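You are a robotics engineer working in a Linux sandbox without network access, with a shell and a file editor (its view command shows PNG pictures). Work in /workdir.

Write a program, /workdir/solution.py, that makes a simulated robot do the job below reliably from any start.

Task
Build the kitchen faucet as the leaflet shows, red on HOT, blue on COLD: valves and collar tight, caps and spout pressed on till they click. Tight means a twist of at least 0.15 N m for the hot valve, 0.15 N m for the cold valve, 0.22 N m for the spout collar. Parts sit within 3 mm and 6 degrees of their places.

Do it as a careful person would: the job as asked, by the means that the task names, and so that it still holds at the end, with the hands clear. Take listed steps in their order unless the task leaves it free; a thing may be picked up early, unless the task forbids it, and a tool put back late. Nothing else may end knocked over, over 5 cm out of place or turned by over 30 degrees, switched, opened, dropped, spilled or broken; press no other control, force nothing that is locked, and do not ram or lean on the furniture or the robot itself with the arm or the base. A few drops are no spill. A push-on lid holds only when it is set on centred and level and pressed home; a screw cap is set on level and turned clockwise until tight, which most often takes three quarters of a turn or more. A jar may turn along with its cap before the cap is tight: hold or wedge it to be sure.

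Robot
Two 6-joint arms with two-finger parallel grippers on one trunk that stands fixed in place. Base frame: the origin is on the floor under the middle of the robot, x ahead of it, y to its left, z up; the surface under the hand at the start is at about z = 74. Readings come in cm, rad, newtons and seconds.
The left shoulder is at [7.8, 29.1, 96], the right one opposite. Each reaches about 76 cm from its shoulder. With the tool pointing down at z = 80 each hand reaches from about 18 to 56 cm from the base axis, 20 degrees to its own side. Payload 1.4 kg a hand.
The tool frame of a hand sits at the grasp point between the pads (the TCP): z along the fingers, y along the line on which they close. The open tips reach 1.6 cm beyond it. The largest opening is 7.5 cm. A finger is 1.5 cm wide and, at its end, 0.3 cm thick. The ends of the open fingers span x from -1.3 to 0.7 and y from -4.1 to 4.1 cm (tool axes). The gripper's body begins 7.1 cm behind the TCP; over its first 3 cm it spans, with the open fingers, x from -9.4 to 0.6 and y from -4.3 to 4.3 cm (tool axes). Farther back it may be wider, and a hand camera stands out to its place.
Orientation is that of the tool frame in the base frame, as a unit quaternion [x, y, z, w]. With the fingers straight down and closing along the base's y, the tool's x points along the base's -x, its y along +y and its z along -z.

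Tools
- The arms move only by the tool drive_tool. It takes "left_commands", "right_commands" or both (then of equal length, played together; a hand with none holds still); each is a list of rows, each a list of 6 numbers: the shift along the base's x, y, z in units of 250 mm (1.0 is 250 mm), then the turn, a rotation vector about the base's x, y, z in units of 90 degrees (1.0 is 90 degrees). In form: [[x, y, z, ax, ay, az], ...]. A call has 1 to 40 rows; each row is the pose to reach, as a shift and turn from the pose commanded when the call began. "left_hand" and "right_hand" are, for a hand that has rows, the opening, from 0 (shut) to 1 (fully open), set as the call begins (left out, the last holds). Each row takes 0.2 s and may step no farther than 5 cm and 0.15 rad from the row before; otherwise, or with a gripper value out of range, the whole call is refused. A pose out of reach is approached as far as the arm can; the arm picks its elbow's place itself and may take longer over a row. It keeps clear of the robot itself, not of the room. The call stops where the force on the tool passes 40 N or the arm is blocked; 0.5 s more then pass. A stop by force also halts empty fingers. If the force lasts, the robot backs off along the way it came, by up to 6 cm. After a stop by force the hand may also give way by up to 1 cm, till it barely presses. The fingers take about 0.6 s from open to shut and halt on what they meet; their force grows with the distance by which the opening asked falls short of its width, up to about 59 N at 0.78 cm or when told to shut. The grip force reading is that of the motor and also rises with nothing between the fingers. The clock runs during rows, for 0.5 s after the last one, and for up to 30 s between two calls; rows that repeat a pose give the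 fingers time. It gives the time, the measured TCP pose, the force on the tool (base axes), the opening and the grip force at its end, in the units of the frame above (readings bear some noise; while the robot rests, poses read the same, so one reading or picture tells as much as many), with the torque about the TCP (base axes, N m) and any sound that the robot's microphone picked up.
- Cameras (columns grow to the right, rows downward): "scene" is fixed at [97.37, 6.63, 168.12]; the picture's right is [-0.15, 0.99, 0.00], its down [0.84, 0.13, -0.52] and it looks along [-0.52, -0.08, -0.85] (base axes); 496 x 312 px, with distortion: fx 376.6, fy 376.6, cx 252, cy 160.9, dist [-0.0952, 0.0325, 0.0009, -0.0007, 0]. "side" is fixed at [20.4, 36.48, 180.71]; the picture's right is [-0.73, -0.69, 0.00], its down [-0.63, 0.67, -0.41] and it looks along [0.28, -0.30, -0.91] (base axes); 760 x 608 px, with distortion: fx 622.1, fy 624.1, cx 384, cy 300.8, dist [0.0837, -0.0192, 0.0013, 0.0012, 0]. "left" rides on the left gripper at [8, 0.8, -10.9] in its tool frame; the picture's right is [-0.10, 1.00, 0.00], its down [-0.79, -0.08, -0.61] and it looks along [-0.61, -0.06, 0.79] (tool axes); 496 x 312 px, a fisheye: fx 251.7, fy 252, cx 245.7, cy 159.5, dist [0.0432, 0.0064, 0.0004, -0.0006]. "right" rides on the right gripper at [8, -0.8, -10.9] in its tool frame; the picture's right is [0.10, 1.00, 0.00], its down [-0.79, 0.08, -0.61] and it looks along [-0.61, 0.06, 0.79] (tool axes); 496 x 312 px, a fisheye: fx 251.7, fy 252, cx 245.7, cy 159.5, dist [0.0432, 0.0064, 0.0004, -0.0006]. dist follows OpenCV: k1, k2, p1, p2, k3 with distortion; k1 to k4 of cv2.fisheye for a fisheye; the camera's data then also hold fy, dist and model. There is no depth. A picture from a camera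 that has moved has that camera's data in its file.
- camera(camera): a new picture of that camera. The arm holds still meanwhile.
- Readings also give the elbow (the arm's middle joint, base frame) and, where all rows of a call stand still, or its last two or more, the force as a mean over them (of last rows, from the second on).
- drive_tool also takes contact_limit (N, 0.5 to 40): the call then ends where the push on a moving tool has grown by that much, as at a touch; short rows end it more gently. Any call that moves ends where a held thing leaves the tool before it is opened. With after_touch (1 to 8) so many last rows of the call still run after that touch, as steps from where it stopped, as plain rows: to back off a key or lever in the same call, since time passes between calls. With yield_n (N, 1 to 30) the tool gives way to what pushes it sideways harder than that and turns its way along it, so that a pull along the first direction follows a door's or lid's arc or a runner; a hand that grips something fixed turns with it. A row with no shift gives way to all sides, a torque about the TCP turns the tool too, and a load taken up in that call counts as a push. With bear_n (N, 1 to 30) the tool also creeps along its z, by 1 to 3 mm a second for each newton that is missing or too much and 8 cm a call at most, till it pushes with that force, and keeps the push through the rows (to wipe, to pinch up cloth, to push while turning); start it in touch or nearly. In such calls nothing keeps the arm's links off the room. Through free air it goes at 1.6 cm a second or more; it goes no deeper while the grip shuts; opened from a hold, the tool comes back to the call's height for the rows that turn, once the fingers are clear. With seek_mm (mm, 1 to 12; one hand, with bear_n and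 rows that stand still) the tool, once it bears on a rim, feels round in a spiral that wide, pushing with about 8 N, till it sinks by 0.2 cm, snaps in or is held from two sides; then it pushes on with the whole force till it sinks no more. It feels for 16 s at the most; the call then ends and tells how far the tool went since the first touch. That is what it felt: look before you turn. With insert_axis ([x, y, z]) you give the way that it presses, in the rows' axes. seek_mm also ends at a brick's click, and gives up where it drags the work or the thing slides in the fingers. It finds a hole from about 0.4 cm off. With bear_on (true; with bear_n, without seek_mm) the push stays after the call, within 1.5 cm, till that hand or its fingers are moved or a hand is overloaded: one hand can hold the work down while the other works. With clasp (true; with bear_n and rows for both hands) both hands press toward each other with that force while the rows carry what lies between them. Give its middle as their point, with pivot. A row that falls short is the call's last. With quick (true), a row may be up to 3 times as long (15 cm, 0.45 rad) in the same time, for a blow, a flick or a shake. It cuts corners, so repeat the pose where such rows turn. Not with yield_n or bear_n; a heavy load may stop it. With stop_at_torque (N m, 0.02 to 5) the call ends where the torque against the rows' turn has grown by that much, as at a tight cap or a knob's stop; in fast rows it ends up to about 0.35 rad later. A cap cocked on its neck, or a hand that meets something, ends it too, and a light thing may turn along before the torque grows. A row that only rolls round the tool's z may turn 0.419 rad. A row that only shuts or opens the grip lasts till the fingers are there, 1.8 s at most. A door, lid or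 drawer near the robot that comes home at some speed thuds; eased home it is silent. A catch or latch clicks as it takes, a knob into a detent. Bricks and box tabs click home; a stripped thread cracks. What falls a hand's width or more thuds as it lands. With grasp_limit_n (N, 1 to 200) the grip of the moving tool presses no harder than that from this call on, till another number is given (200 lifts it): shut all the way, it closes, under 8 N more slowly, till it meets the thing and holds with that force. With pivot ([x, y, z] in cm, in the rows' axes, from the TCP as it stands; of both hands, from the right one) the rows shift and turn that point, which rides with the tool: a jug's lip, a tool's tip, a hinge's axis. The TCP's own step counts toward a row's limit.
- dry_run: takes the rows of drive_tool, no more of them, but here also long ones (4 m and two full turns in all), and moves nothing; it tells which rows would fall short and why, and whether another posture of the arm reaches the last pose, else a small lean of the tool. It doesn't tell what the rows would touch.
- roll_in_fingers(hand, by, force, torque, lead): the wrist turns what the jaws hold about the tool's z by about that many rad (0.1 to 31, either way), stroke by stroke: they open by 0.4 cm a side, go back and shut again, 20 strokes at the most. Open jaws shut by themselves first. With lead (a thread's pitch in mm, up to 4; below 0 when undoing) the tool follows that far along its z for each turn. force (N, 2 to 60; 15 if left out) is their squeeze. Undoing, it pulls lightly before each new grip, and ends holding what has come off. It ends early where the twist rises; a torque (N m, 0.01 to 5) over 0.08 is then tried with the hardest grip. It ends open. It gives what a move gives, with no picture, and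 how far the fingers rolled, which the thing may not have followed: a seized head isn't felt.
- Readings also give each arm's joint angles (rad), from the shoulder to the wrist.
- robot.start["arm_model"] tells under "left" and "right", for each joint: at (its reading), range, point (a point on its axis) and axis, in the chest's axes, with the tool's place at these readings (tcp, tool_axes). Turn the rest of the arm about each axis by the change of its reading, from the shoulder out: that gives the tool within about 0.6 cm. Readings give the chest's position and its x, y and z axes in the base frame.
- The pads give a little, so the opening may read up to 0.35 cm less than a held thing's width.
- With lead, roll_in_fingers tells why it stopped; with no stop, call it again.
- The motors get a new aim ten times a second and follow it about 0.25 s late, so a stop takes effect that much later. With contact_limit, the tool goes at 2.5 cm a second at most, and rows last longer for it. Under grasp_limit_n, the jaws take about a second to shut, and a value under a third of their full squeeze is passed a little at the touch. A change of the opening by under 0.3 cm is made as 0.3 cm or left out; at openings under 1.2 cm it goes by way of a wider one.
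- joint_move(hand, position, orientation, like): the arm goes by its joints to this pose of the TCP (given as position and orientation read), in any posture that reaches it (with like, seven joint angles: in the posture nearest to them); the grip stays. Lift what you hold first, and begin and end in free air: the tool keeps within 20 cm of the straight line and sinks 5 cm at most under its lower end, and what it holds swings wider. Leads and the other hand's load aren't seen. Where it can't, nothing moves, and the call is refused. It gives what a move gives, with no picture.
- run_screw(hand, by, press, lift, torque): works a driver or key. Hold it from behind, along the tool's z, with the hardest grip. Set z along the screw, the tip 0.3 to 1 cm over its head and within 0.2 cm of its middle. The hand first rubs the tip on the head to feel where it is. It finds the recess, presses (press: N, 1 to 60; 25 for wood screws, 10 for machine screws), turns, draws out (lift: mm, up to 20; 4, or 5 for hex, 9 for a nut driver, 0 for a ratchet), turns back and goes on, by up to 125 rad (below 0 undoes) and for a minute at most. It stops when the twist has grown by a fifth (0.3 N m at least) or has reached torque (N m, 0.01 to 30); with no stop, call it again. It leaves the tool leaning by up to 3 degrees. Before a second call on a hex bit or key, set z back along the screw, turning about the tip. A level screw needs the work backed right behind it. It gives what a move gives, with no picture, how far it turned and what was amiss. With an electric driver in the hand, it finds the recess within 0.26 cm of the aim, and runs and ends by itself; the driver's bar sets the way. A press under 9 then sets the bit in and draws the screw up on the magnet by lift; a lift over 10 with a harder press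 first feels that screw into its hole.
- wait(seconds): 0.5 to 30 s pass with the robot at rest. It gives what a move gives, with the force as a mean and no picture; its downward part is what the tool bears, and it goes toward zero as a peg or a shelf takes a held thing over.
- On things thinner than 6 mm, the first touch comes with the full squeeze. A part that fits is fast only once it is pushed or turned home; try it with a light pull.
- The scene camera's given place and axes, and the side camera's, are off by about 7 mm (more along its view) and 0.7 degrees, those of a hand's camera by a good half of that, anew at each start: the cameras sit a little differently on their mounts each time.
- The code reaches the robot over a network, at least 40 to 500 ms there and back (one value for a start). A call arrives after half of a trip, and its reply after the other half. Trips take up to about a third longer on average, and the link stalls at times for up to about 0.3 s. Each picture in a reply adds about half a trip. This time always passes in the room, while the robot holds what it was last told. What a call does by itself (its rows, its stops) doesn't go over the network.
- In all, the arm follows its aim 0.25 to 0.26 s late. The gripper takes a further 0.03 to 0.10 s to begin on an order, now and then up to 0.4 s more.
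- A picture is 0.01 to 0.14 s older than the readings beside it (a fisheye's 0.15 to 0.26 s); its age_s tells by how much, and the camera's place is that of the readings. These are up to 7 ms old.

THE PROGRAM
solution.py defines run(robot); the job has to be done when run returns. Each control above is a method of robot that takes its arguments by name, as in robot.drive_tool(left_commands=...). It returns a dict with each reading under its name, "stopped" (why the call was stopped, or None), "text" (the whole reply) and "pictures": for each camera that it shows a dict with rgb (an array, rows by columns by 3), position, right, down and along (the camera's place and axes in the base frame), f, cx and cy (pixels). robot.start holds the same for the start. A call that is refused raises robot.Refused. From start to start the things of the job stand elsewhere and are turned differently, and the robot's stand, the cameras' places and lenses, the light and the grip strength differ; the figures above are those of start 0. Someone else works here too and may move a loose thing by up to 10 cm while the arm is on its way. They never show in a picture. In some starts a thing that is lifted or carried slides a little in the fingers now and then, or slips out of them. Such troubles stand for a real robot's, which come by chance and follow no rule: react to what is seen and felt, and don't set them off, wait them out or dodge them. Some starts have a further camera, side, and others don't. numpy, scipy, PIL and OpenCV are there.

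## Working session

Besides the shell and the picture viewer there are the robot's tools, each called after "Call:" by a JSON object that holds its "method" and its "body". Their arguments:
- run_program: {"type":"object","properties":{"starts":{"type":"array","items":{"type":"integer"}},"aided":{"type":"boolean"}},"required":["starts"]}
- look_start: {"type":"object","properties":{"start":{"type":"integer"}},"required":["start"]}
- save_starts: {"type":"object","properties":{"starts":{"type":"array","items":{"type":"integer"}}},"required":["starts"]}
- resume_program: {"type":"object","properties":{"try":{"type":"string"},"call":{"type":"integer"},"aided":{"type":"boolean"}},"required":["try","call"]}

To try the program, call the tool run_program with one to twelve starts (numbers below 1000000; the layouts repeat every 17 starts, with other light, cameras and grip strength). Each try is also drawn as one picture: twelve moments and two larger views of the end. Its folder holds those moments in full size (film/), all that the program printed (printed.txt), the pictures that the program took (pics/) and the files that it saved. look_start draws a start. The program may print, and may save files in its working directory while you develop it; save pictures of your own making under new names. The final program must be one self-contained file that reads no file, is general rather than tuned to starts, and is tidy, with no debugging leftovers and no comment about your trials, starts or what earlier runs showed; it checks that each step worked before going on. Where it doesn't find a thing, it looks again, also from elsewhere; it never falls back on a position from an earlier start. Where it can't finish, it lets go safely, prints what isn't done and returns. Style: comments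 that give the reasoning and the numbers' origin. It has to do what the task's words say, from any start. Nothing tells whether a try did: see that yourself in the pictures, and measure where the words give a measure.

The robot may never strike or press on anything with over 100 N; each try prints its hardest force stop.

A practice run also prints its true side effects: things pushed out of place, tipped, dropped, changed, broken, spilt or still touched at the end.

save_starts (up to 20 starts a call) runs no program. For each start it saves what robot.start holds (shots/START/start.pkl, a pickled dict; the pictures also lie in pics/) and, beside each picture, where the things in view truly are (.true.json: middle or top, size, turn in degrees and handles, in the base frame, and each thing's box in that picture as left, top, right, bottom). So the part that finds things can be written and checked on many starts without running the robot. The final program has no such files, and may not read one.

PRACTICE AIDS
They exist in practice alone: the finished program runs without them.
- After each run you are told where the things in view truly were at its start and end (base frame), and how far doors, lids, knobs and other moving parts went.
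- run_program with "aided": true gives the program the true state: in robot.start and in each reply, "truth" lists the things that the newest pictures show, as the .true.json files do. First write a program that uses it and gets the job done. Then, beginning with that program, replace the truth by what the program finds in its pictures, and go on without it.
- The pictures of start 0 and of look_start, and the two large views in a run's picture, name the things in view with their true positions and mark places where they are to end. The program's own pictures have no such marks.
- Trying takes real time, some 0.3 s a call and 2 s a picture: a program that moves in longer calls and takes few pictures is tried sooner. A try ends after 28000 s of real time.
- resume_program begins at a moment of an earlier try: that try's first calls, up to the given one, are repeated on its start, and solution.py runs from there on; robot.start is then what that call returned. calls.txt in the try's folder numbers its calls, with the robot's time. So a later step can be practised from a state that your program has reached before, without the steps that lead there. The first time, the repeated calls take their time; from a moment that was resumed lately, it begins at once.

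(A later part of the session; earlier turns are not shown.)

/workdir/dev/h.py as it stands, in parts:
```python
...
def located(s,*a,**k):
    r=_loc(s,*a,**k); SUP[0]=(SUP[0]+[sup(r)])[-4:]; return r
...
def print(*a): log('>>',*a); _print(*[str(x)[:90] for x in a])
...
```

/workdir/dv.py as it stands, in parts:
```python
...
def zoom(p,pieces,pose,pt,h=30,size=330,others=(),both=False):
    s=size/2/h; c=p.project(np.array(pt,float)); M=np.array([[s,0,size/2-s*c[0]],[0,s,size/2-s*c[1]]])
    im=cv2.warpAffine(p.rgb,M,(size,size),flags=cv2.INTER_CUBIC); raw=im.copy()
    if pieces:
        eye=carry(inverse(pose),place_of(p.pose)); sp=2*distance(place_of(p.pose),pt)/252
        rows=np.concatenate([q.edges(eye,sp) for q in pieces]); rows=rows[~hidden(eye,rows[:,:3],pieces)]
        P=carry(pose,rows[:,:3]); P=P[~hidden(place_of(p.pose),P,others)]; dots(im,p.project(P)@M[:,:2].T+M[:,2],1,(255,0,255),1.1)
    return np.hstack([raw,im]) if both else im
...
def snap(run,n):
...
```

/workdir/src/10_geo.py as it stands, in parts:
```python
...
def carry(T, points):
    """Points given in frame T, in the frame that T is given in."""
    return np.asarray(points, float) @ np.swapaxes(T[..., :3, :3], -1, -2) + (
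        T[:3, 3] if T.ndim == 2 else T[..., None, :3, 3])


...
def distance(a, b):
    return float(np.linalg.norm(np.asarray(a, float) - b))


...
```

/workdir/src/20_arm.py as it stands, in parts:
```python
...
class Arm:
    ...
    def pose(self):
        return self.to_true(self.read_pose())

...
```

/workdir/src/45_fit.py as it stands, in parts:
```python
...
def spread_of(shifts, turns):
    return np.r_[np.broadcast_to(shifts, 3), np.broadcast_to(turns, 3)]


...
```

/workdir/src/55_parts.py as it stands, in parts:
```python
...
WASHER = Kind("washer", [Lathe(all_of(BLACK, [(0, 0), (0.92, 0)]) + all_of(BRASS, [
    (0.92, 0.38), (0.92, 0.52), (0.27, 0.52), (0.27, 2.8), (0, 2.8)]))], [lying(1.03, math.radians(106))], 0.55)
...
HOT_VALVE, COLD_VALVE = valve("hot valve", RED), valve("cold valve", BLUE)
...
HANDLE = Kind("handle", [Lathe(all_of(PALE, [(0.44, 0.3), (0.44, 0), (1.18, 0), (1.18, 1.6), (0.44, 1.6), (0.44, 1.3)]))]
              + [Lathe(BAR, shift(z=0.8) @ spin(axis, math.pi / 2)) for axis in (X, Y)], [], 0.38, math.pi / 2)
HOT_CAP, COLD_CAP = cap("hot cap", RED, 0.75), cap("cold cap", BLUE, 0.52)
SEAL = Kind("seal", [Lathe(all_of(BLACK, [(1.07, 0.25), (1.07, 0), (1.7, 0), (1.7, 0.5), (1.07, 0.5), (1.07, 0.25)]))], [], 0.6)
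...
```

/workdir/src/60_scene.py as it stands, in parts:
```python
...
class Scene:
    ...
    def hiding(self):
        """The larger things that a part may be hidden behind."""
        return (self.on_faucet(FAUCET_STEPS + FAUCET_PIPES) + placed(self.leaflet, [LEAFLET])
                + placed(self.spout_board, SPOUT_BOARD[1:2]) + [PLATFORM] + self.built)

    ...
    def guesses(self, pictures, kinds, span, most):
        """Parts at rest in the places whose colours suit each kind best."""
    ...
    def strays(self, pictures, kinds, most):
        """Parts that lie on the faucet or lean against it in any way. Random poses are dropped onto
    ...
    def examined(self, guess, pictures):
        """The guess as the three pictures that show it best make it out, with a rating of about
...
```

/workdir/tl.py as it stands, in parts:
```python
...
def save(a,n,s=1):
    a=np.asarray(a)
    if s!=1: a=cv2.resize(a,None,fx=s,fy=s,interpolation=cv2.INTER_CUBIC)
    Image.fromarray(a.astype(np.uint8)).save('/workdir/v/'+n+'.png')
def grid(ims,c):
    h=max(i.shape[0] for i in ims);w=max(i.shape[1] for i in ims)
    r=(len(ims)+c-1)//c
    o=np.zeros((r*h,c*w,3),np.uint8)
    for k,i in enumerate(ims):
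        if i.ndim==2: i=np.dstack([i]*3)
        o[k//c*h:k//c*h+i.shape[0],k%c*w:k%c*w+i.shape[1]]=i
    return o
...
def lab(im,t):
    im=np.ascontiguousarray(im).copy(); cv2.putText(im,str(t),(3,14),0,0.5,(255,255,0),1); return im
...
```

Call:
{"method": "run_program", "body": {"starts": [63,64,65,66,67,68,69,70,71,72,73,74], "aided": true}}

```text
start 63: the program ran to its end; ended at 265 s after 123 calls; force stops 0; side effects: none; picture: runs/034_start63/film.png
truly, at the start (base frame, cm): jumper washer middle [37.3, 24.4, 75.4], turned 73.0 degrees; valve shroud middle [39.2, 15.4, 76.6], turned 154.0 degrees; cross handle middle [33.7, -3.9, 74.8], turned -87.0 degrees; jumper washer middle [40.1, 41.8, 75.4], turned 43.0 degrees; valve shroud middle [44.4, 2.9, 76.6], turned 134.0 degrees; cross handle middle [42.5, -9.3, 74.8], turned 22.0 degrees; spout seal middle [48.1, -24.4, 75.2], turned 166.0 degrees; hot valve middle [42.8, 25.8, 75.3], turned 89.0 degrees; hot index cap middle [38.4, 4.3, 74.8], turned 133.0 degrees; cold valve middle [31.1, 16.5, 75.3], turned 171.0 degrees; cold index cap middle [60.7, 22.4, 74.8], turned -74.0 degrees; spout collar middle [65.0, -13.9, 75.7], turned -117.0 degrees; swan neck spout middle [49.3, -31.5, 83.5], turned -86.0 degrees; spout board middle [48.2, -28.6, 75.6], turned -86.0 degrees; valve board middle [56.5, 34.0, 75.2], turned -90.0 degrees
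truly, at the end (base frame, cm): jumper washer middle [66.8, -4.7, 74.6], turned -133.0 degrees; valve shroud middle [39.2, 15.4, 76.6], turned 154.0 degrees; cross handle middle [33.7, -3.9, 74.8], turned -87.0 degrees; jumper washer middle [40.1, 41.8, 75.4], turned 43.0 degrees; valve shroud middle [44.4, 2.9, 76.6], turned 134.0 degrees; cross handle middle [42.5, -9.3, 74.8], turned 22.0 degrees; spout seal middle [48.1, -24.4, 75.2], turned 166.0 degrees; hot valve middle [54.6, 3.8, 80.5], turned 136.0 degrees; hot index cap middle [51.0, 1.7, 79.2], turned 133.0 degrees; cold valve middle [31.1, 16.5, 75.3], turned 171.0 degrees; cold index cap middle [60.7, 22.4, 74.8], turned -74.0 degrees; spout collar middle [65.0, -13.9, 75.7], turned -117.0 degrees; swan neck spout middle [49.3, -31.5, 83.5], turned -86.0 degrees; valve board middle [56.5, 34.0, 75.2], turned -90.0 degrees; faucet leaflet middle [75.0, 16.9, 87.3], turned -95.0 degrees; spout board middle [48.2, -28.6, 75.6], turned -86.0 degrees

start 64: the program ran to its end; ended at 324 s after 177 calls; force stops 0; side effects: none; picture: runs/034_start64/film.png
truly, at the start (base frame, cm): jumper washer middle [59.0, 13.8, 75.4], turned -20.0 degrees; valve shroud middle [35.8, 22.9, 76.6], turned -103.0 degrees; cross handle middle [45.0, 6.2, 74.8], turned -171.0 degrees; jumper washer middle [42.1, 25.9, 75.4], turned 132.0 degrees; valve shroud middle [37.9, 36.8, 76.6], turned -150.0 degrees; cross handle middle [41.6, -16.5, 74.8], turned 32.0 degrees; spout seal middle [42.4, 0.5, 74.2], turned -100.0 degrees; hot valve middle [63.4, -7.5, 75.3], turned -25.0 degrees; hot index cap middle [38.6, -28.0, 74.8], turned -129.0 degrees; cold valve middle [28.1, 21.9, 75.3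], turned -171.0 degrees; cold index cap middle [37.2, 10.1, 74.8], turned 95.0 degrees; spout collar middle [44.0, 14.1, 75.7], turned 41.0 degrees; swan neck spout middle [58.5, -41.1, 83.5], turned -105.0 degrees; valve board middle [56.5, 24.0, 75.2], turned -90.0 degrees
truly, at the end (base frame, cm): jumper washer middle [59.0, 13.8, 75.4], turned -20.0 degrees; valve shroud middle [35.8, 22.9, 76.6], turned -103.0 degrees; cross handle middle [45.0, 6.2, 74.8], turned -171.0 degrees; jumper washer middle [44.7, 29.5, 75.4], turned 131.0 degrees; valve shroud middle [37.9, 36.8, 76.6], turned -150.0 degrees; cross handle middle [41.6, -16.5, 74.8], turned 32.0 degrees; spout seal middle [61.9, -10.8, 75.7], turned -115.0 degrees; hot valve middle [63.4, -7.5, 75.3], turned -25.0 degrees; hot index cap middle [55.4, -2.2, 79.2], turned -129.0 degrees; cold valve middle [35.4, 0.9, 75.3], turned 10.0 degrees; cold index cap middle [37.2, 10.1, 74.8], turned 95.0 degrees; spout collar middle [44.0, 14.1, 75.7], turned 41.0 degrees; swan neck spout middle [58.5, -41.1, 83.5], turned -105.0 degrees; valve board middle [56.5, 24.0, 75.2], turned -90.0 degrees; faucet leaflet middle [79.7, -2.8, 87.3], turned -86.0 degrees; spout board middle [58.5, -37.9, 75.6], turned -105.0 degrees

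start 65: the program ran to its end; ended at 343 s after 164 calls; force stops 0; side effects: none; picture: runs/034_start65/film.png
truly, at the start (base frame, cm): jumper washer middle [33.4, 29.2, 75.4], turned 166.0 degrees; valve shroud middle [32.6, 20.8, 76.6], turned 109.0 degrees; cross handle middle [32.3, 3.9, 74.8], turned -94.0 degrees; jumper washer middle [53.9, 4.5, 75.4], turned -143.0 degrees; valve shroud middle [24.5, 29.7, 76.6], turned 96.0 degrees; cross handle middle [28.4, -27.7, 74.8], turned -130.0 degrees; spout seal middle [23.2, 2.8, 74.2], turned -90.0 degrees; hot valve middle [53.5, 16.0, 75.3], turned -26.0 degrees; hot index cap middle [47.9, -20.2, 74.8], turned 135.0 degrees; cold valve middle [24.4, 15.5, 75.3], turned 162.0 degrees; cold index cap middle [34.1, -7.2, 74.8], turned 60.0 degrees; spout collar middle [21.6, 8.8, 75.7], turned 173.0 degrees; swan neck spout middle [46.8, -36.5, 83.5], turned -104.0 degrees; valve board middle [46.5, 29.0, 75.2], turned -90.0 degrees; spout board middle [46.7, -33.4, 75.6], turned -104.0 degrees; faucet leaflet middle [71.6, 13.2, 87.3], turned -87.0 degrees
truly, at the end (base frame, cm): jumper washer middle [45.5, 2.5, 79.8], turned 164.0 degrees; valve shroud middle [32.6, 20.8, 76.6], turned 109.0 degrees; cross handle middle [32.3, 3.9, 74.8], turned -94.0 degrees; jumper washer middle [53.9, 4.5, 75.4], turned -143.0 degrees; valve shroud middle [24.5, 29.7, 76.6], turned 96.0 degrees; cross handle middle [28.4, -27.7, 74.8], turned -130.0 degrees; spout seal middle [23.2, 2.8, 74.2], turned -90.0 degrees; hot valve middle [33.7, 36.0, 75.3], turned -26.0 degrees; hot index cap middle [36.6, -27.4, 74.8], turned -47.0 degrees; cold valve middle [23.5, -10.5, 75.3],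 turned 52.0 degrees; cold index cap middle [36.3, 4.4, 74.8], turned -31.0 degrees; spout collar middle [21.6, 8.8, 75.7], turned 173.0 degrees; swan neck spout middle [46.8, -36.5, 83.5], turned -104.0 degrees; valve board middle [46.5, 29.0, 75.2], turned -90.0 degrees; faucet leaflet middle [71.6, 13.2, 87.3], turned -87.0 degrees; spout board middle [46.7, -33.4, 75.6], turned -104.0 degrees

start 66: the program ran to its end; ended at 281 s after 160 calls; force stops 0; side effects: none; picture: runs/034_start66/film.png
truly, at the start (base frame, cm): jumper washer middle [57.2, 33.9, 75.4], turned -25.0 degrees; valve shroud middle [37.0, 34.2, 76.6], turned 122.0 degrees; cross handle middle [55.8, -7.2, 74.8], turned -117.0 degrees; jumper washer middle [24.4, 27.7, 75.4], turned 70.0 degrees; valve shroud middle [32.8, 23.4, 76.6], turned 2.0 degrees; cross handle middle [23.8, -10.5, 74.8], turned 73.0 degrees; spout seal middle [28.2, -21.1, 74.2], turned 28.0 degrees; hot valve middle [59.0, 28.7, 75.3], turned -180.0 degrees; hot index cap middle [28.9, 0.1, 74.8], turned 162.0 degrees; cold valve middle [48.0, 23.0, 76.3], turned -26.0 degrees; cold index cap middle [34.4, -13.1, 74.8], turned 2.0 degrees; spout collar middle [27.9, 13.9, 75.7], turned 33.0 degrees; swan neck spout middle [54.4, -32.5, 83.5], turned -90.0 degrees; valve board middle [45.5, 29.1, 75.2], turned -90.0 degrees; spout board middle [53.5, -29.5, 75.6], turned -90.0 degrees
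truly, at the end (base frame, cm): jumper washer middle [42.6, 9.8, 81.6], turned -25.0 degrees; valve shroud middle [37.0, 34.2, 76.6], turned 122.0 degrees; cross handle middle [55.8, -7.2, 74.8], turned -117.0 degrees; jumper washer middle [41.0, -1.4, 79.8], turned 70.0 degrees; valve shroud middle [32.8, 23.4, 76.6], turned 2.0 degrees; cross handle middle [23.8, -10.5, 74.8], turned 73.0 degrees; spout seal middle [42.2, 5.5, 78.6], turned 46.0 degrees; hot valve middle [59.0, 28.7, 75.3], turned -180.0 degrees; hot index cap middle [28.9, 0.1, 74.8], turned 162.0 degrees; cold valve middle [48.0, 23.0, 76.3], turned -26.0 degrees; cold index cap middle [52.7, 20.2, 74.8], turned -175.0 degrees; spout collar middle [27.9, 13.9, 75.7], turned 33.0 degrees; swan neck spout middle [54.4, -32.5, 83.5], turned -90.0 degrees; valve board middle [45.5, 29.1, 75.2], turned -90.0 degrees; faucet leaflet middle [72.5, 7.2, 87.3], turned -88.0 degrees; spout board middle [53.5, -29.5, 75.6], turned -90.0 degrees

start 67: the program ran to its end; ended at 249 s after 125 calls; force stops 0; side effects: mixer collar on the floor; picture: runs/034_start67/film.png
truly, at the start (base frame, cm): jumper washer middle [63.0, 21.3, 75.4], turned 58.0 degrees; valve shroud middle [39.8, 21.9, 76.6], turned -68.0 degrees; cross handle middle [41.3, -6.4, 74.8], turned 2.0 degrees; jumper washer middle [43.5, 29.5, 75.4], turned 111.0 degrees; valve shroud middle [41.1, 37.3, 76.6], turned 41.0 degrees; cross handle middle [33.6, -15.6, 74.8], turned -58.0 degrees; spout seal middle [32.7, -2.6, 74.2], turned -7.0 degrees; hot valve middle [54.5, 45.5, 75.3], turned 36.0 degrees; hot index cap middle [67.2, -10.7, 74.8], turned 96.0 degrees; cold valve middle [29.0, 20.0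, 75.3], turned -94.0 degrees; cold index cap middle [39.1, 1.7, 74.8], turned 163.0 degrees; spout collar middle [39.6, 14.5, 75.7], turned -124.0 degrees; swan neck spout middle [56.9, -29.4, 83.5], turned -72.0 degrees; valve board middle [56.5, 34.0, 75.2], turned -90.0 degrees; spout board middle [55.2, -26.8, 75.6], turned -72.0 degrees
truly, at the end (base frame, cm): jumper washer middle [63.0, 21.3, 75.4], turned 58.0 degrees; valve shroud middle [39.8, 21.9, 76.6], turned -68.0 degrees; cross handle middle [41.3, -6.4, 74.8], turned 2.0 degrees; jumper washer middle [48.3, 25.4, 75.4], turned 130.0 degrees; valve shroud middle [41.1, 37.3, 76.6], turned 41.0 degrees; cross handle middle [33.6, -15.6, 74.8], turned -58.0 degrees; spout seal middle [32.7, -2.6, 74.2], turned -7.0 degrees; hot valve middle [44.8, 12.1, 75.3], turned 80.0 degrees; hot index cap middle [51.9, 1.4, 79.2], turned 104.0 degrees; cold valve middle [72.2, -19.0, 75.3], turned 16.0 degrees; cold index cap middle [39.1, 1.7, 74.8], turned 163.0 degrees; spout collar middle [92.4, 41.2, 1.7], turned -15.0 degrees; swan neck spout middle [56.9, -29.4, 83.5], turned -72.0 degrees; valve board middle [56.5, 34.0, 75.2], turned -90.0 degrees; faucet leaflet middle [78.3, 16.1, 87.3], turned -93.0 degrees; spout board middle [55.2, -26.8, 75.6], turned -72.0 degrees

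start 68: the program ran to its end; ended at 232 s after 151 calls; force stops 0; side effects: none; picture: runs/034_start68/film.png
truly, at the start (base frame, cm): jumper washer middle [47.2, 17.1, 75.4], turned 38.0 degrees; valve shroud middle [60.0, 43.0, 76.6], turned -166.0 degrees; cross handle middle [33.1, -19.2, 74.8], turned -92.0 degrees; jumper washer middle [49.6, 31.9, 75.4], turned 157.0 degrees; valve shroud middle [33.9, 35.2, 76.6], turned 42.0 degrees; cross handle middle [63.7, 2.5, 74.8], turned -162.0 degrees; spout seal middle [54.6, -19.0, 74.2], turned -76.0 degrees; hot valve middle [69.2, 14.2, 75.3], turned 27.0 degrees; hot index cap middle [58.4, -18.9, 74.8], turned 150.0 degrees; cold valve middle [29.1, 17.0, 75.3], turned 100.0 degrees; cold index cap middle [32.6, -4.6, 74.8], turned 77.0 degrees; spout collar middle [40.0, 24.6, 75.7], turned -15.0 degrees; swan neck spout middle [60.7, -36.0, 83.5], turned -78.0 degrees; valve board middle [56.5, 29.0, 75.2], turned -90.0 degrees; spout board middle [59.2, -33.2, 75.6], turned -78.0 degrees
truly, at the end (base frame, cm): jumper washer middle [45.5, 2.5, 74.6], turned -128.0 degrees; valve shroud middle [60.0, 43.0, 76.6], turned -166.0 degrees; cross handle middle [33.1, -19.2, 74.8], turned -92.0 degrees; jumper washer middle [49.6, 31.9, 75.4], turned 157.0 degrees; valve shroud middle [33.9, 35.2, 76.6], turned 42.0 degrees; cross handle middle [39.7, -4.2, 74.8], turned -4.0 degrees; spout seal middle [54.6, -19.0, 74.2], turned -76.0 degrees; hot valve middle [69.2, 14.2, 75.3], turned 27.0 degrees; hot index cap middle [55.1, 4.5, 79.2], turned 150.0 degrees; cold valve middle [29.1, 17.0, 75.3], turned 100.0 degrees; cold index cap middle [34.5, -2.9, 74.8],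 turned 77.0 degrees; spout collar middle [40.0, 24.6, 75.7], turned -15.0 degrees; swan neck spout middle [60.7, -36.0, 83.5], turned -78.0 degrees; valve board middle [56.5, 29.0, 75.2], turned -90.0 degrees; spout board middle [59.2, -33.2, 75.6], turned -78.0 degrees

start 69: the program ran to its end; ended at 223 s after 140 calls; force stops 0; side effects: none; picture: runs/034_start69/film.png
truly, at the start (base frame, cm): jumper washer middle [34.0, 16.5, 75.4], turned -165.0 degrees; valve shroud middle [40.5, 27.2, 76.6], turned -21.0 degrees; cross handle middle [37.8, -12.5, 74.8], turned -20.0 degrees; jumper washer middle [68.9, 29.7, 75.4], turned -19.0 degrees; valve shroud middle [37.7, 40.7, 76.6], turned 148.0 degrees; cross handle middle [28.1, 0.1, 74.8], turned -65.0 degrees; spout seal middle [52.1, -17.0, 74.2], turned 128.0 degrees; hot valve middle [39.9, -1.2, 75.3], turned -71.0 degrees; hot index cap middle [35.3, 8.7, 74.8], turned -102.0 degrees; cold valve middle [32.4, 23.8, 75.3], turned 109.0 degrees; cold index cap middle [41.8, 18.1, 74.8], turned 132.0 degrees; spout collar middle [27.0, -11.0, 75.7], turned 59.0 degrees; swan neck spout middle [44.0, -35.0, 83.5], turned -87.0 degrees; valve board middle [51.5, 29.0, 75.2], turned -90.0 degrees; spout board middle [43.0, -32.0, 75.6], turned -87.0 degrees
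truly, at the end (base frame, cm):

start 70: the program ran to its end; ended at 324 s after 156 calls; force stops 0; side effects: none; picture: runs/034_start70/film.png
truly, at the start (base frame, cm): jumper washer middle [32.2, 22.0, 75.4], turned -146.0 degrees; valve shroud middle [26.3, 26.6, 76.6], turned -107.0 degrees; cross handle middle [28.0, -5.8, 74.8], turned -90.0 degrees; jumper washer middle [50.6, 3.6, 75.4], turned -127.0 degrees; valve shroud middle [20.5, -4.6, 76.6], turned -111.0 degrees; cross handle middle [26.3, -17.6, 74.8], turned 41.0 degrees; spout seal middle [48.7, -22.4, 74.2], turned 147.0 degrees; hot valve middle [18.4, 14.5, 75.3], turned -132.0 degrees; hot index cap middle [28.4, 2.9, 74.8], turned -91.0 degrees; cold valve middle [47.8, 12.0, 75.3], turned -61.0 degrees; cold index cap middle [21.4, 2.5, 74.8], turned 34.0 degrees; spout collar middle [24.7, -28.2, 75.7], turned -165.0 degrees; swan neck spout middle [41.6, -39.0, 83.5], turned -95.0 degrees; valve board middle [41.5, 24.0, 75.2], turned -90.0 degrees; spout board middle [41.0, -36.0, 75.6], turned -95.0 degrees; faucet leaflet middle [65.6, 2.7, 87.3], turned -88.0 degrees
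truly, at the end (base frame, cm): jumper washer middle [32.2, 22.0, 75.4], turned -146.0 degrees; valve shroud middle [26.3, 26.6, 76.6], turned -107.0 degrees; cross handle middle [27.8, -4.9, 74.8], turned -105.0 degrees; jumper washer middle [30.6, -2.1, 74.6], turned 179.0 degrees; valve shroud middle [20.5, -4.6, 76.6], turned -111.0 degrees; cross handle middle [26.3, -17.6, 74.8], turned 41.0 degrees; spout seal middle [48.7, -22.4, 74.2], turned 147.0 degrees; hot valve middle [18.4, 14.5, 75.3], turned -132.0 degrees; hot index cap middle [27.0, 4.6, 74.8], turned -79.0 degrees; cold valve middle [22.2, -11.6, 75.3], turned 40.0 degrees; cold index cap middle [37.0, -12.6, 79.2], turned 34.0 degrees; spout collar middle [37.5, -26.6, 75.7], turned 85.0 degrees; swan neck spout middle [41.6, -39.1, 83.5], turned -95.0 degrees; spout board middle [41.0, -36.0, 75.6], turned -95.0 degrees; valve board middle [41.5, 24.0, 75.2], turned -90.0 degrees; faucet leaflet middle [65.6, 2.7, 87.3], turned -88.0 degrees

start 71: the program ran to its end; ended at 238 s after 128 calls; force stops 0; side effects: none; picture: runs/034_start71/film.png
truly, at the start (base frame, cm): jumper washer middle [31.3, 25.9, 75.4], turned 54.0 degrees; valve shroud middle [55.0, 32.6, 76.6], turned 117.0 degrees; cross handle middle [24.3, -9.7, 74.8], turned -111.0 degrees; jumper washer middle [30.1, 1.4, 75.4], turned 74.0 degrees; valve shroud middle [34.6, 12.1, 76.6], turned 67.0 degrees; cross handle middle [21.6, 1.7, 74.8], turned 96.0 degrees; spout seal middle [38.1, -37.6, 74.2], turned 96.0 degrees; hot valve middle [23.2, 32.3, 75.3], turned -88.0 degrees; hot index cap middle [52.9, 2.0, 74.8], turned -111.0 degrees; cold valve middle [18.9, 23.2, 75.3],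 turned -172.0 degrees; cold index cap middle [55.4, -3.6, 74.8], turned 75.0 degrees; spout collar middle [24.8, 11.1, 75.7], turned -111.0 degrees; swan neck spout middle [50.4, -33.5, 83.5], turned -69.0 degrees; spout board middle [48.5, -31.0, 75.6], turned -69.0 degrees; valve board middle [46.5, 24.0, 75.2], turned -90.0 degrees
truly, at the end (base frame, cm): jumper washer middle [31.3, 25.9, 75.4], turned 54.0 degrees; valve shroud middle [55.0, 32.6, 76.6], turned 117.0 degrees; cross handle middle [24.3, -9.7, 74.8], turned -111.0 degrees; jumper washer middle [52.3, -11.0, 75.4], turned 106.0 degrees; valve shroud middle [34.6, 12.1, 76.6], turned 67.0 degrees; cross handle middle [21.6, 1.7, 74.8], turned 96.0 degrees; spout seal middle [38.1, -37.6, 74.2], turned 96.0 degrees; hot valve middle [41.0, -24.8, 75.3], turned -141.0 degrees; hot index cap middle [57.1, 9.8, 74.8], turned -109.0 degrees; cold valve middle [18.9, 23.2, 75.3], turned -172.0 degrees; cold index cap middle [43.6, -15.2, 80.5], turned 87.0 degrees; spout collar middle [24.8, 11.1, 75.7], turned -111.0 degrees; swan neck spout middle [50.8, -34.2, 83.5], turned -67.0 degrees; spout board middle [48.8, -31.6, 75.6], turned -68.0 degrees; valve board middle [46.5, 24.0, 75.2], turned -90.0 degrees; faucet leaflet middle [70.6, 2.7, 87.3], turned -93.0 degrees

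start 72: the program ran to its end; ended at 253 s after 128 calls; force stops 0; side effects: none; picture: runs/034_start72/film.png
truly, at the start (base frame, cm): jumper washer middle [42.2, 32.3, 75.4], turned -42.0 degrees; valve shroud middle [20.2, 29.6, 76.6], turned -154.0 degrees; cross handle middle [30.8, -10.5, 74.8], turned 91.0 degrees; jumper washer middle [29.0, 23.8, 75.4], turned 175.0 degrees; valve shroud middle [33.4, 0.0, 76.6], turned -96.0 degrees; cross handle middle [28.7, 13.7, 74.8], turned 176.0 degrees; spout seal middle [25.0, -2.7, 74.2], turned -153.0 degrees; hot valve middle [61.9, 40.0, 75.3], turned 169.0 degrees; hot index cap middle [56.9, 5.2, 74.8], turned -58.0 degrees; cold valve middle [58.5, 11.2, 75.3], turned -167.0 degrees; cold index cap middle [20.2, 7.6, 74.8], turned -137.0 degrees; spout collar middle [55.1, 20.5, 75.7], turned -83.0 degrees; swan neck spout middle [39.9, -31.2, 83.5], turned -75.0 degrees; spout board middle [38.3, -28.5, 75.6], turned -75.0 degrees; valve board middle [53.6, 34.4, 75.2], turned -105.0 degrees
truly, at the end (base frame, cm): jumper washer middle [36.7, -0.2, 75.4], turned -21.0 degrees; valve shroud middle [20.2, 29.6, 76.6], turned -154.0 degrees; cross handle middle [30.8, -10.5, 74.8], turned 91.0 degrees; jumper washer middle [51.2, 9.8, 74.6], turned 15.0 degrees; valve shroud middle [33.4, 0.0, 76.6], turned -96.0 degrees; cross handle middle [41.8, 6.7, 79.2], turned -179.0 degrees; spout seal middle [25.0, -2.7, 74.2], turned -153.0 degrees; hot valve middle [54.6, 25.2, 75.3], turned -72.0 degrees; hot index cap middle [56.9, 5.2, 74.8], turned -58.0 degrees; cold valve middle [58.5, 11.2, 75.3], turned -167.0 degrees; cold index cap middle [20.2, 7.6, 74.8],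 turned -137.0 degrees; spout collar middle [61.2, 23.5, 75.7], turned -161.0 degrees; swan neck spout middle [39.9, -31.2, 83.5], turned -75.0 degrees; faucet leaflet middle [72.1, 11.6, 87.3], turned -94.0 degrees; spout board middle [38.3, -28.5, 75.6], turned -75.0 degrees; valve board middle [53.6, 34.4, 75.2], turned -105.0 degrees

start 73: the program ran to its end; ended at 266 s after 142 calls; force stops 0; side effects: none; picture: runs/034_start73/film.png
truly, at the start (base frame, cm): jumper washer middle [44.8, 12.0, 75.4], turned 30.0 degrees; valve shroud middle [34.8, 10.8, 76.6], turned -51.0 degrees; cross handle middle [40.2, -16.6, 74.8], turned -163.0 degrees; jumper washer middle [47.6, 30.0, 75.4], turned -95.0 degrees; valve shroud middle [40.4, 24.1, 76.6], turned 156.0 degrees; cross handle middle [44.6, -27.6, 74.8], turned 50.0 degrees; spout seal middle [63.6, -29.9, 75.2], turned -98.0 degrees; hot valve middle [61.5, 32.2, 75.3], turned 141.0 degrees; hot index cap middle [37.0, -34.8, 74.8], turned 173.0 degrees; cold valve middle [29.5, 29.7, 75.3], turned -44.0 degrees; cold index cap middle [61.2, -17.9, 74.8], turned -141.0 degrees; spout collar middle [39.6, -4.1, 75.7], turned -118.0 degrees; swan neck spout middle [67.7, -36.5, 83.5], turned -54.0 degrees; valve board middle [56.5, 24.2, 75.2], turned -83.0 degrees
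truly, at the end (base frame, cm): jumper washer middle [44.8, 12.0, 75.4], turned 30.0 degrees; valve shroud middle [34.8, 10.9, 76.6], turned -52.0 degrees; cross handle middle [40.2, -16.6, 74.8], turned -163.0 degrees; jumper washer middle [48.6, 36.8, 75.4], turned -96.0 degrees; valve shroud middle [40.4, 24.1, 76.6], turned 156.0 degrees; cross handle middle [44.6, -27.6, 74.8], turned 50.0 degrees; spout seal middle [63.6, -29.9, 75.2], turned -98.0 degrees; hot valve middle [42.9, -1.8, 75.3], turned -161.0 degrees; hot index cap middle [19.0, -7.5, 5.6], turned 167.0 degrees; cold valve middle [29.5, 29.7, 75.3], turned -44.0 degrees; cold index cap middle [61.2, -17.9, 74.8], turned -141.0 degrees; spout collar middle [27.8, -2.5, 75.7], turned 170.0 degrees; swan neck spout middle [67.7, -36.5, 83.5], turned -54.0 degrees; valve board middle [56.5, 24.2, 75.2], turned -83.0 degrees; faucet leaflet middle [77.1, 2.7, 87.3], turned -81.0 degrees

start 74: the program ran to its end; ended at 315 s after 156 calls; force stops 0; side effects: none; picture: runs/034_start74/film.png
truly, at the start (base frame, cm): jumper washer middle [57.0, 44.5, 75.4], turned 66.0 degrees; valve shroud middle [35.1, 39.2, 76.6], turned 4.0 degrees; cross handle middle [36.5, 7.5, 74.8], turned -141.0 degrees; jumper washer middle [42.5, 17.6, 75.4], turned 160.0 degrees; valve shroud middle [46.4, -4.2, 76.6], turned -47.0 degrees; cross handle middle [33.3, -5.7, 74.8], turned 163.0 degrees; spout seal middle [28.7, -19.2, 74.8], turned 45.0 degrees; hot valve middle [64.9, 36.6, 75.3], turned -123.0 degrees; hot index cap middle [43.1, 44.1, 74.8], turned 73.0 degrees; cold valve middle [51.7, 25.9, 75.4], turned -115.0 degrees; cold index cap middle [41.4, 32.8, 74.8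], turned 35.0 degrees; spout collar middle [34.5, 27.1, 75.7], turned -7.0 degrees; swan neck spout middle [40.9, -26.7, 83.5], turned -89.0 degrees; spout board middle [40.0, -23.7, 75.6], turned -89.0 degrees; valve board middle [54.8, 33.2, 75.2], turned -96.0 degrees
truly, at the end (base frame, cm): jumper washer middle [57.0, 44.5, 75.4], turned 66.0 degrees; valve shroud middle [35.1, 39.2, 76.6], turned 4.0 degrees; cross handle middle [31.4, 8.1, 74.8], turned -141.0 degrees; jumper washer middle [59.9, 6.6, 74.6], turned 90.0 degrees; valve shroud middle [46.4, -4.2, 76.6], turned -47.0 degrees; cross handle middle [33.3, -5.7, 74.8], turned 163.0 degrees; spout seal middle [28.7, -19.2, 74.8], turned 45.0 degrees; hot valve middle [64.9, 36.6, 75.3], turned -123.0 degrees; hot index cap middle [53.5, 15.1, 80.5], turned 125.0 degrees; cold valve middle [55.6, 4.6, 79.7], turned -10.0 degrees; cold index cap middle [41.4, 32.8, 74.8], turned 35.0 degrees; spout collar middle [34.5, 27.1, 75.7], turned -7.0 degrees; swan neck spout middle [40.9, -26.7, 83.5], turned -89.0 degrees; valve board middle [54.7, 33.3, 75.2], turned -97.0 degrees; spout board middle [40.0, -23.7, 75.6], turned -89.0 degrees; faucet leaflet middle [77.6, 8.9, 87.3], turned -80.0 degrees
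```

```bash
cd /workdir; grep -h -H "STRAY\|fail\|Trace\|Error" runs/034_start*/log.txt | sed 's/runs.034_//; s/.log.txt//' | cut -c1-200
```

```text
start63:[38 82s] STRAY hot cap 4 9 [('hot index cap', [51.0, 1.7, 79.2], 0)]
start63:[47 100s] fail the collar isn't where it was
start63:[85 181s] STRAY hot valve 16 21 [('hot valve', [54.6, 3.8, 80.5], 69)]
start63:[123 264s] STRAY washer 25 30 [('jumper washer', [66.8, -4.7, 74.6], 106), ('jumper washer', [40.1, 41.8, 75.4], 0)]
start64:[45 86s] STRAY seal 4 9 [('spout seal', [61.9, -10.8, 75.7], 90)]
start64:[84 170s] STRAY hot cap 13 18 [('hot index cap', [55.4, -2.2, 79.2], 0)]
start65:[39 74s] STRAY washer 4 9 [('jumper washer', [45.5, 2.5, 79.8], 0), ('jumper washer', [53.9, 4.5, 75.4], 0)]
start65:[76 144s] STRAY hot cap 13 18 [('hot index cap', [36.6, -27.4, 74.8], 180)]
start65:[121 257s] STRAY cold valve 24 29 [('cold valve', [23.5, -10.5, 75.3], 90)]
start66:[44 79s] STRAY seal 4 9 [('spout seal', [42.2, 5.5, 78.6], 180)]
start66:[82 147s] STRAY washer 13 18 [('jumper washer', [57.2, 33.9, 75.4], 0), ('jumper washer', [41.0, -1.4, 79.8], 0)]
start66:[120 216s] STRAY washer 22 27 [('jumper washer', [42.6, 9.8, 81.6], 0), ('jumper washer', [41.0, -1.4, 79.8], 0)]
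start66:[160 281s] STRAY cold cap 31 36 [('cold index cap', [52.7, 20.2, 74.8], 180)]
start67:[38 74s] STRAY cold valve 4 9 [('cold valve', [72.2, -19.0, 75.3], 90)]
start67:[49 95s] fail the washer doesn't show where it should
start67:[88 170s] STRAY hot cap 16 21 [('hot index cap', [51.9, 1.4, 79.2], 0)]
start67:[125 249s] STRAY hot valve 25 30 [('hot valve', [44.8, 12.1, 75.3], 90)]
start68:[38 65s] STRAY hot cap 4 9 [('hot index cap', [55.1, 4.5, 79.2], 0)]
start68:[77 122s] STRAY handle 13 18 [('cross handle', [33.1, -19.2, 74.8], 0), ('cross handle', [39.4, -4.1, 74.8], 180)]
start68:[115 185s] STRAY washer 22 27 [('jumper washer', [45.5, 2.5, 74.6], 106), ('jumper washer', [49.6, 31.9, 75.4], 0)]
start69:[39 67s] STRAY cold cap 4 9 [('cold index cap', [40.9, 9.8, 75.0], 90)]
start69:[57 98s] fail stopped in row 10 (left hand): the held thing left the tool; the commanded pose is now the measured one
start69:[96 164s] STRAY handle 16 21 [('cross handle', [37.8, -12.5, 74.8], 0), ('cross handle', [28.1, 0.1, 74.8], 0)]
start70:[38 78s] STRAY cold valve 4 9 [('cold valve', [22.2, -11.6, 75.3], 90)]
start70:[79 156s] STRAY washer 13 18 [('jumper washer', [32.2, 22.0, 75.4], 0), ('jumper washer', [30.6, -2.1, 74.6], 106)]
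start70:[118 243s] STRAY collar 22 27 [('spout collar', [37.5, -26.6, 75.7], 90)]
start70:[156 324s] STRAY cold cap 31 36 [('cold index cap', [37.0, -12.6, 79.2], 0)]
start71:[39 81s] STRAY hot valve 4 9 [('hot valve', [41.0, -24.8, 75.3], 90)]
start71:[49 100s] fail the hot cap isn't where it was
start71:[89 172s] STRAY washer 16 21 [('jumper washer', [31.3, 25.9, 75.4], 0), ('jumper washer', [52.3, -11.0, 75.4], 0)]
start71:[128 238s] STRAY cold cap 25 30 [('cold index cap', [43.6, -15.2, 80.5], 78)]
start72:[35 66s] STRAY handle 4 9 [('cross handle', [30.8, -10.5, 74.8], 0), ('cross handle', [41.8, 6.7, 79.2], 0)]
start72:[72 138s] STRAY washer 13 18 [('jumper washer', [36.7, -0.2, 75.4], 0), ('jumper washer', [29.0, 23.8, 75.4], 0)]
start72:[110 213s] STRAY hot valve 22 27 [('hot valve', [54.6, 25.2, 75.3], 90)]
start72:[127 252s] fail stopped in row 25 (left hand): the held thing left the tool; the commanded pose is now the measured one
start73:[38 73s] STRAY hot cap 4 9 [('hot index cap', [43.3, -1.6, 74.8], 180)]
start73:[75 146s] STRAY hot valve 13 18 [('hot valve', [42.9, -1.8, 75.3], 90)]
start73:[85 167s] fail the collar isn't where it was
start74:[73 133s] STRAY hot cap 9 14 [('hot index cap', [53.5, 15.1, 80.5], 46)]
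start74:[119 233s] STRAY washer 20 25 [('jumper washer', [57.0, 44.5, 75.4], 0), ('jumper washer', [59.9, 6.6, 74.6], 106)]
start74:[156 314s] STRAY cold valve 29 34 [('cold valve', [55.6, 4.6, 79.7], 90)]
```

```bash
cd /workdir && cat > dev/t20.py <<'E'
from dv import *
def case(run,ns):
    P=[snap(run,n) for n in ns]; return P[-1].S,P,P[-1].G
OLD=[('032_start81',range(110,119),HOT_VALVE,(56.5,-9.8,79.7)),('032_start82',range(69,77),HOT_VALVE,(45.4,3.5,80.1)),('032_start75',range(57,65),WASHER,(42.6,-14.3,81.6))]
def c(s,a,k,p): return (f'034_start{s}',range(a,a+6),k,p)
CASES=[c(63,4,HOT_CAP,(51.0,1.7,79.2)),c(63,16,HOT_VALVE,(54.6,3.8,80.5)),c(64,4,SEAL,(61.9,-10.8,75.7)),c(64,13,HOT_CAP,(55.4,-2.2,79.2)),c(65,4,WASHER,(45.5,2.5,79.8)),
 c(66,4,SEAL,(42.2,5.5,78.6)),c(66,13,WASHER,(41,-1.4,79.8)),c(66,22,WASHER,(42.6,9.8,81.6)),c(70,31,COLD_CAP,(37,-12.6,79.2)),c(71,25,COLD_CAP,(43.6,-15.2,80.5)),
 c(72,4,HANDLE,(41.8,6.7,79.2)),c(74,9,HOT_CAP,(53.5,15.1,80.5)),c(74,29,COLD_VALVE,(55.6,4.6,79.7))]
E
python3 - <<'E'
exec(open('dev/t20.py').read())
rows=[]
for run,ns,k,p in [CASES[i] for i in (1,2,5,7,9,10,11)]:
    S,P,G=case(run,ns); pt=carry(G,p)
    rows+= [lab(zoom(q,None,None,pt,h=45,size=230),f'{run[-2:]} {k.name}') for q in P]
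save(grid(rows,6),'s')
E
```

```text
(no output)
```

View /workdir/v/s.png

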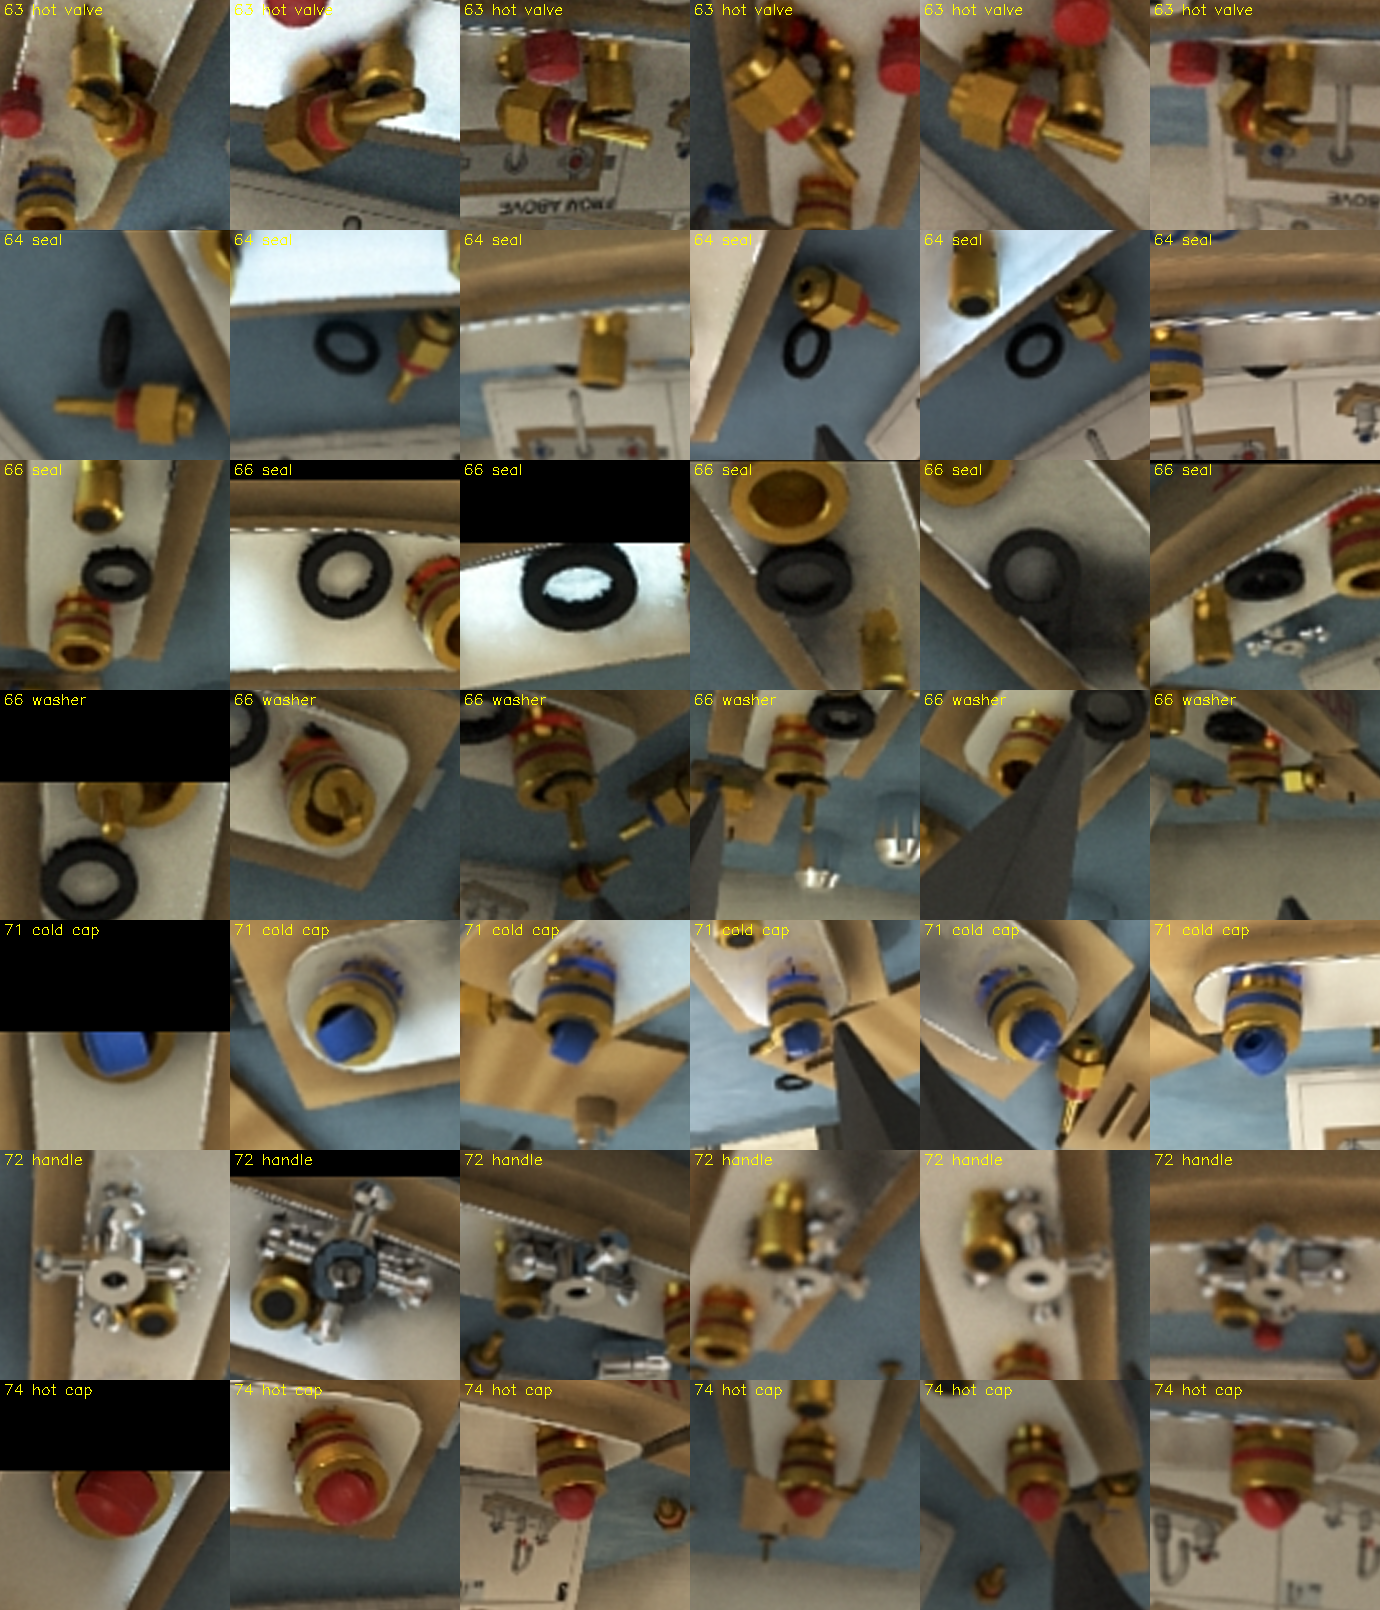

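```bash
cd /workdir && cat > dev/t21.py <<'E'
exec(open('dev/t20.py').read())
i=int(sys.argv[1]); run,ns,k,p=(CASES+OLD)[i]
S,P,G=case(run,ns); pt=carry(G,p); t0=time.time()
out=[]
span=pt[:2]-12,pt[:2]+12
for tag,gs in (('G',S.guesses(P,[k],span,6)),('S',S.strays(P,[k],3))):
    for g in gs:
        q=S.examined(g if tag=='G' else g.located(P,spread_of(.4,.2),S.hiding()),P)
        out.append((q.rating,tag,getattr(g,'score',0),distance(g.middle,pt),distance(q.middle,pt),math.degrees(math.acos(q.pose[2,2]))))
out.sort(key=lambda r:-r[0])
good=[o for o in out if o[4]<0.7]; bad=[o for o in out if o[4]>=.7]
f=lambda L:' '.join(f'{t}{r:.2f}(s{s:.2f} d{d0:.1f}>{d:.1f} t{a:.0f})' for r,t,s,d0,d,a in L)
print(i,run[-2:],k.name,f'{time.time()-t0:.0f}s GOOD',f(good[:3]),'| BAD',f(bad[:3]))
E
cat dev/par.sh; sh dev/par.sh t21 16
```

```text
(OMP_NUM_THREADS=1 python3 - "range(0,${2:-12},2)" < dev/$1.py > /tmp/a.txt 2>&1 &  OMP_NUM_THREADS=1 python3 - "range(1,${2:-12},2)" < dev/$1.py > /tmp/b.txt 2>&1; wait); cat /tmp/a.txt /tmp/b.txt
Traceback (most recent call last):
  File "<stdin>", line 2, in <module>
ValueError: invalid literal for int() with base 10: 'range(0,16,2)'
Traceback (most recent call last):
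  File "<stdin>", line 2, in <module>
ValueError: invalid literal for int() with base 10: 'range(1,16,2)'
```

```bash
cd /workdir && cat > dev/t21.py <<'E'
exec(open('dev/t20.py').read())
for i in eval(sys.argv[1]):
  run,ns,k,p=(CASES+OLD)[i]
  S,P,G=case(run,ns); pt=carry(G,p); t0=time.time()
  out=[]
  span=pt[:2]-12,pt[:2]+12
  for tag,gs in (('G',S.guesses(P,[k],span,6)),('S',S.strays(P,[k],3))):
    for g in gs:
        q=S.examined(g if tag=='G' else g.located(P,spread_of(.4,.2),S.hiding()),P)
        out.append((q.rating,tag,getattr(g,'score',0),distance(g.middle,pt),distance(q.middle,pt),math.degrees(math.acos(q.pose[2,2]))))
  out.sort(key=lambda r:-r[0])
  good=[o for o in out if o[4]<0.7]; bad=[o for o in out if o[4]>=.7]
  f=lambda L:' '.join(f'{t}{r:.2f}(s{s:.2f} d{d0:.1f}>{d:.1f} t{a:.0f})' for r,t,s,d0,d,a in L)
  print(i,run[-2:],k.name,f'{time.time()-t0:.0f}s GOOD',f(good[:3]),'| BAD',f(bad[:3]))
E
sh dev/par.sh t21 16 | sort -n
```

```text
  File "<stdin>", line 10, in <module>
  File "<stdin>", line 10, in <module>
0 63 hot cap 7s GOOD G0.74(s0.00 d0.3>0.1 t0) S0.67(s0.83 d0.1>0.1 t7) G0.40(s0.00 d0.3>0.3 t90) | BAD G0.00(s0.00 d3.9>3.9 t90)
Traceback (most recent call last):
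Traceback (most recent call last):
ValueError: math domain error
ValueError: math domain error
1 63 hot valve 8s GOOD  | BAD G0.00(s0.00 d3.3>3.3 t0) G0.00(s0.00 d1.9>1.9 t0) G0.00(s0.00 d3.7>3.7 t90)
2 64 seal 5s GOOD S0.90(s0.58 d0.1>0.2 t92) | BAD G0.00(s0.00 d2.1>2.1 t0) G0.00(s0.00 d4.3>4.3 t0) S0.00(s0.27 d1.6>1.4 t27)
3 64 hot cap 7s GOOD G0.68(s0.00 d0.1>0.1 t0) S0.40(s0.87 d0.2>0.2 t105) G0.00(s0.00 d0.2>0.2 t90) | BAD G0.00(s0.00 d10.5>10.5 t0) G0.00(s0.00 d10.8>10.8 t90) G0.00(s0.00 d7.7>7.7 t90)
5 66 seal 5s GOOD G1.18(s0.00 d0.0>0.1 t0) S1.18(s0.74 d0.2>0.1 t0) | BAD 
7 66 washer 8s GOOD  | BAD G0.84(s0.00 d11.5>11.5 t1) S0.82(s0.37 d11.5>11.5 t3) S0.50(s0.35 d1.4>1.5 t135)
```

```bash
cd /workdir && python3 - <<'E'
exec(open('dev/t20.py').read())
ims=[]
COL=np.array([[85,105,112],[150,115,65],[255,220,0],[255,0,0],[0,0,255],[0,0,0],[230,230,230]])
for i in (1,7):
    run,ns,k,p=CASES[i]; S,P,G=case(run,ns)
    for q in P[:4]:
        m=(q.materials/255.)@COL
        ims+= [q.rgb,np.clip(m,0,255).astype(np.uint8)]
save(grid(ims,4),'s')
E
```

```text
(no output)
```

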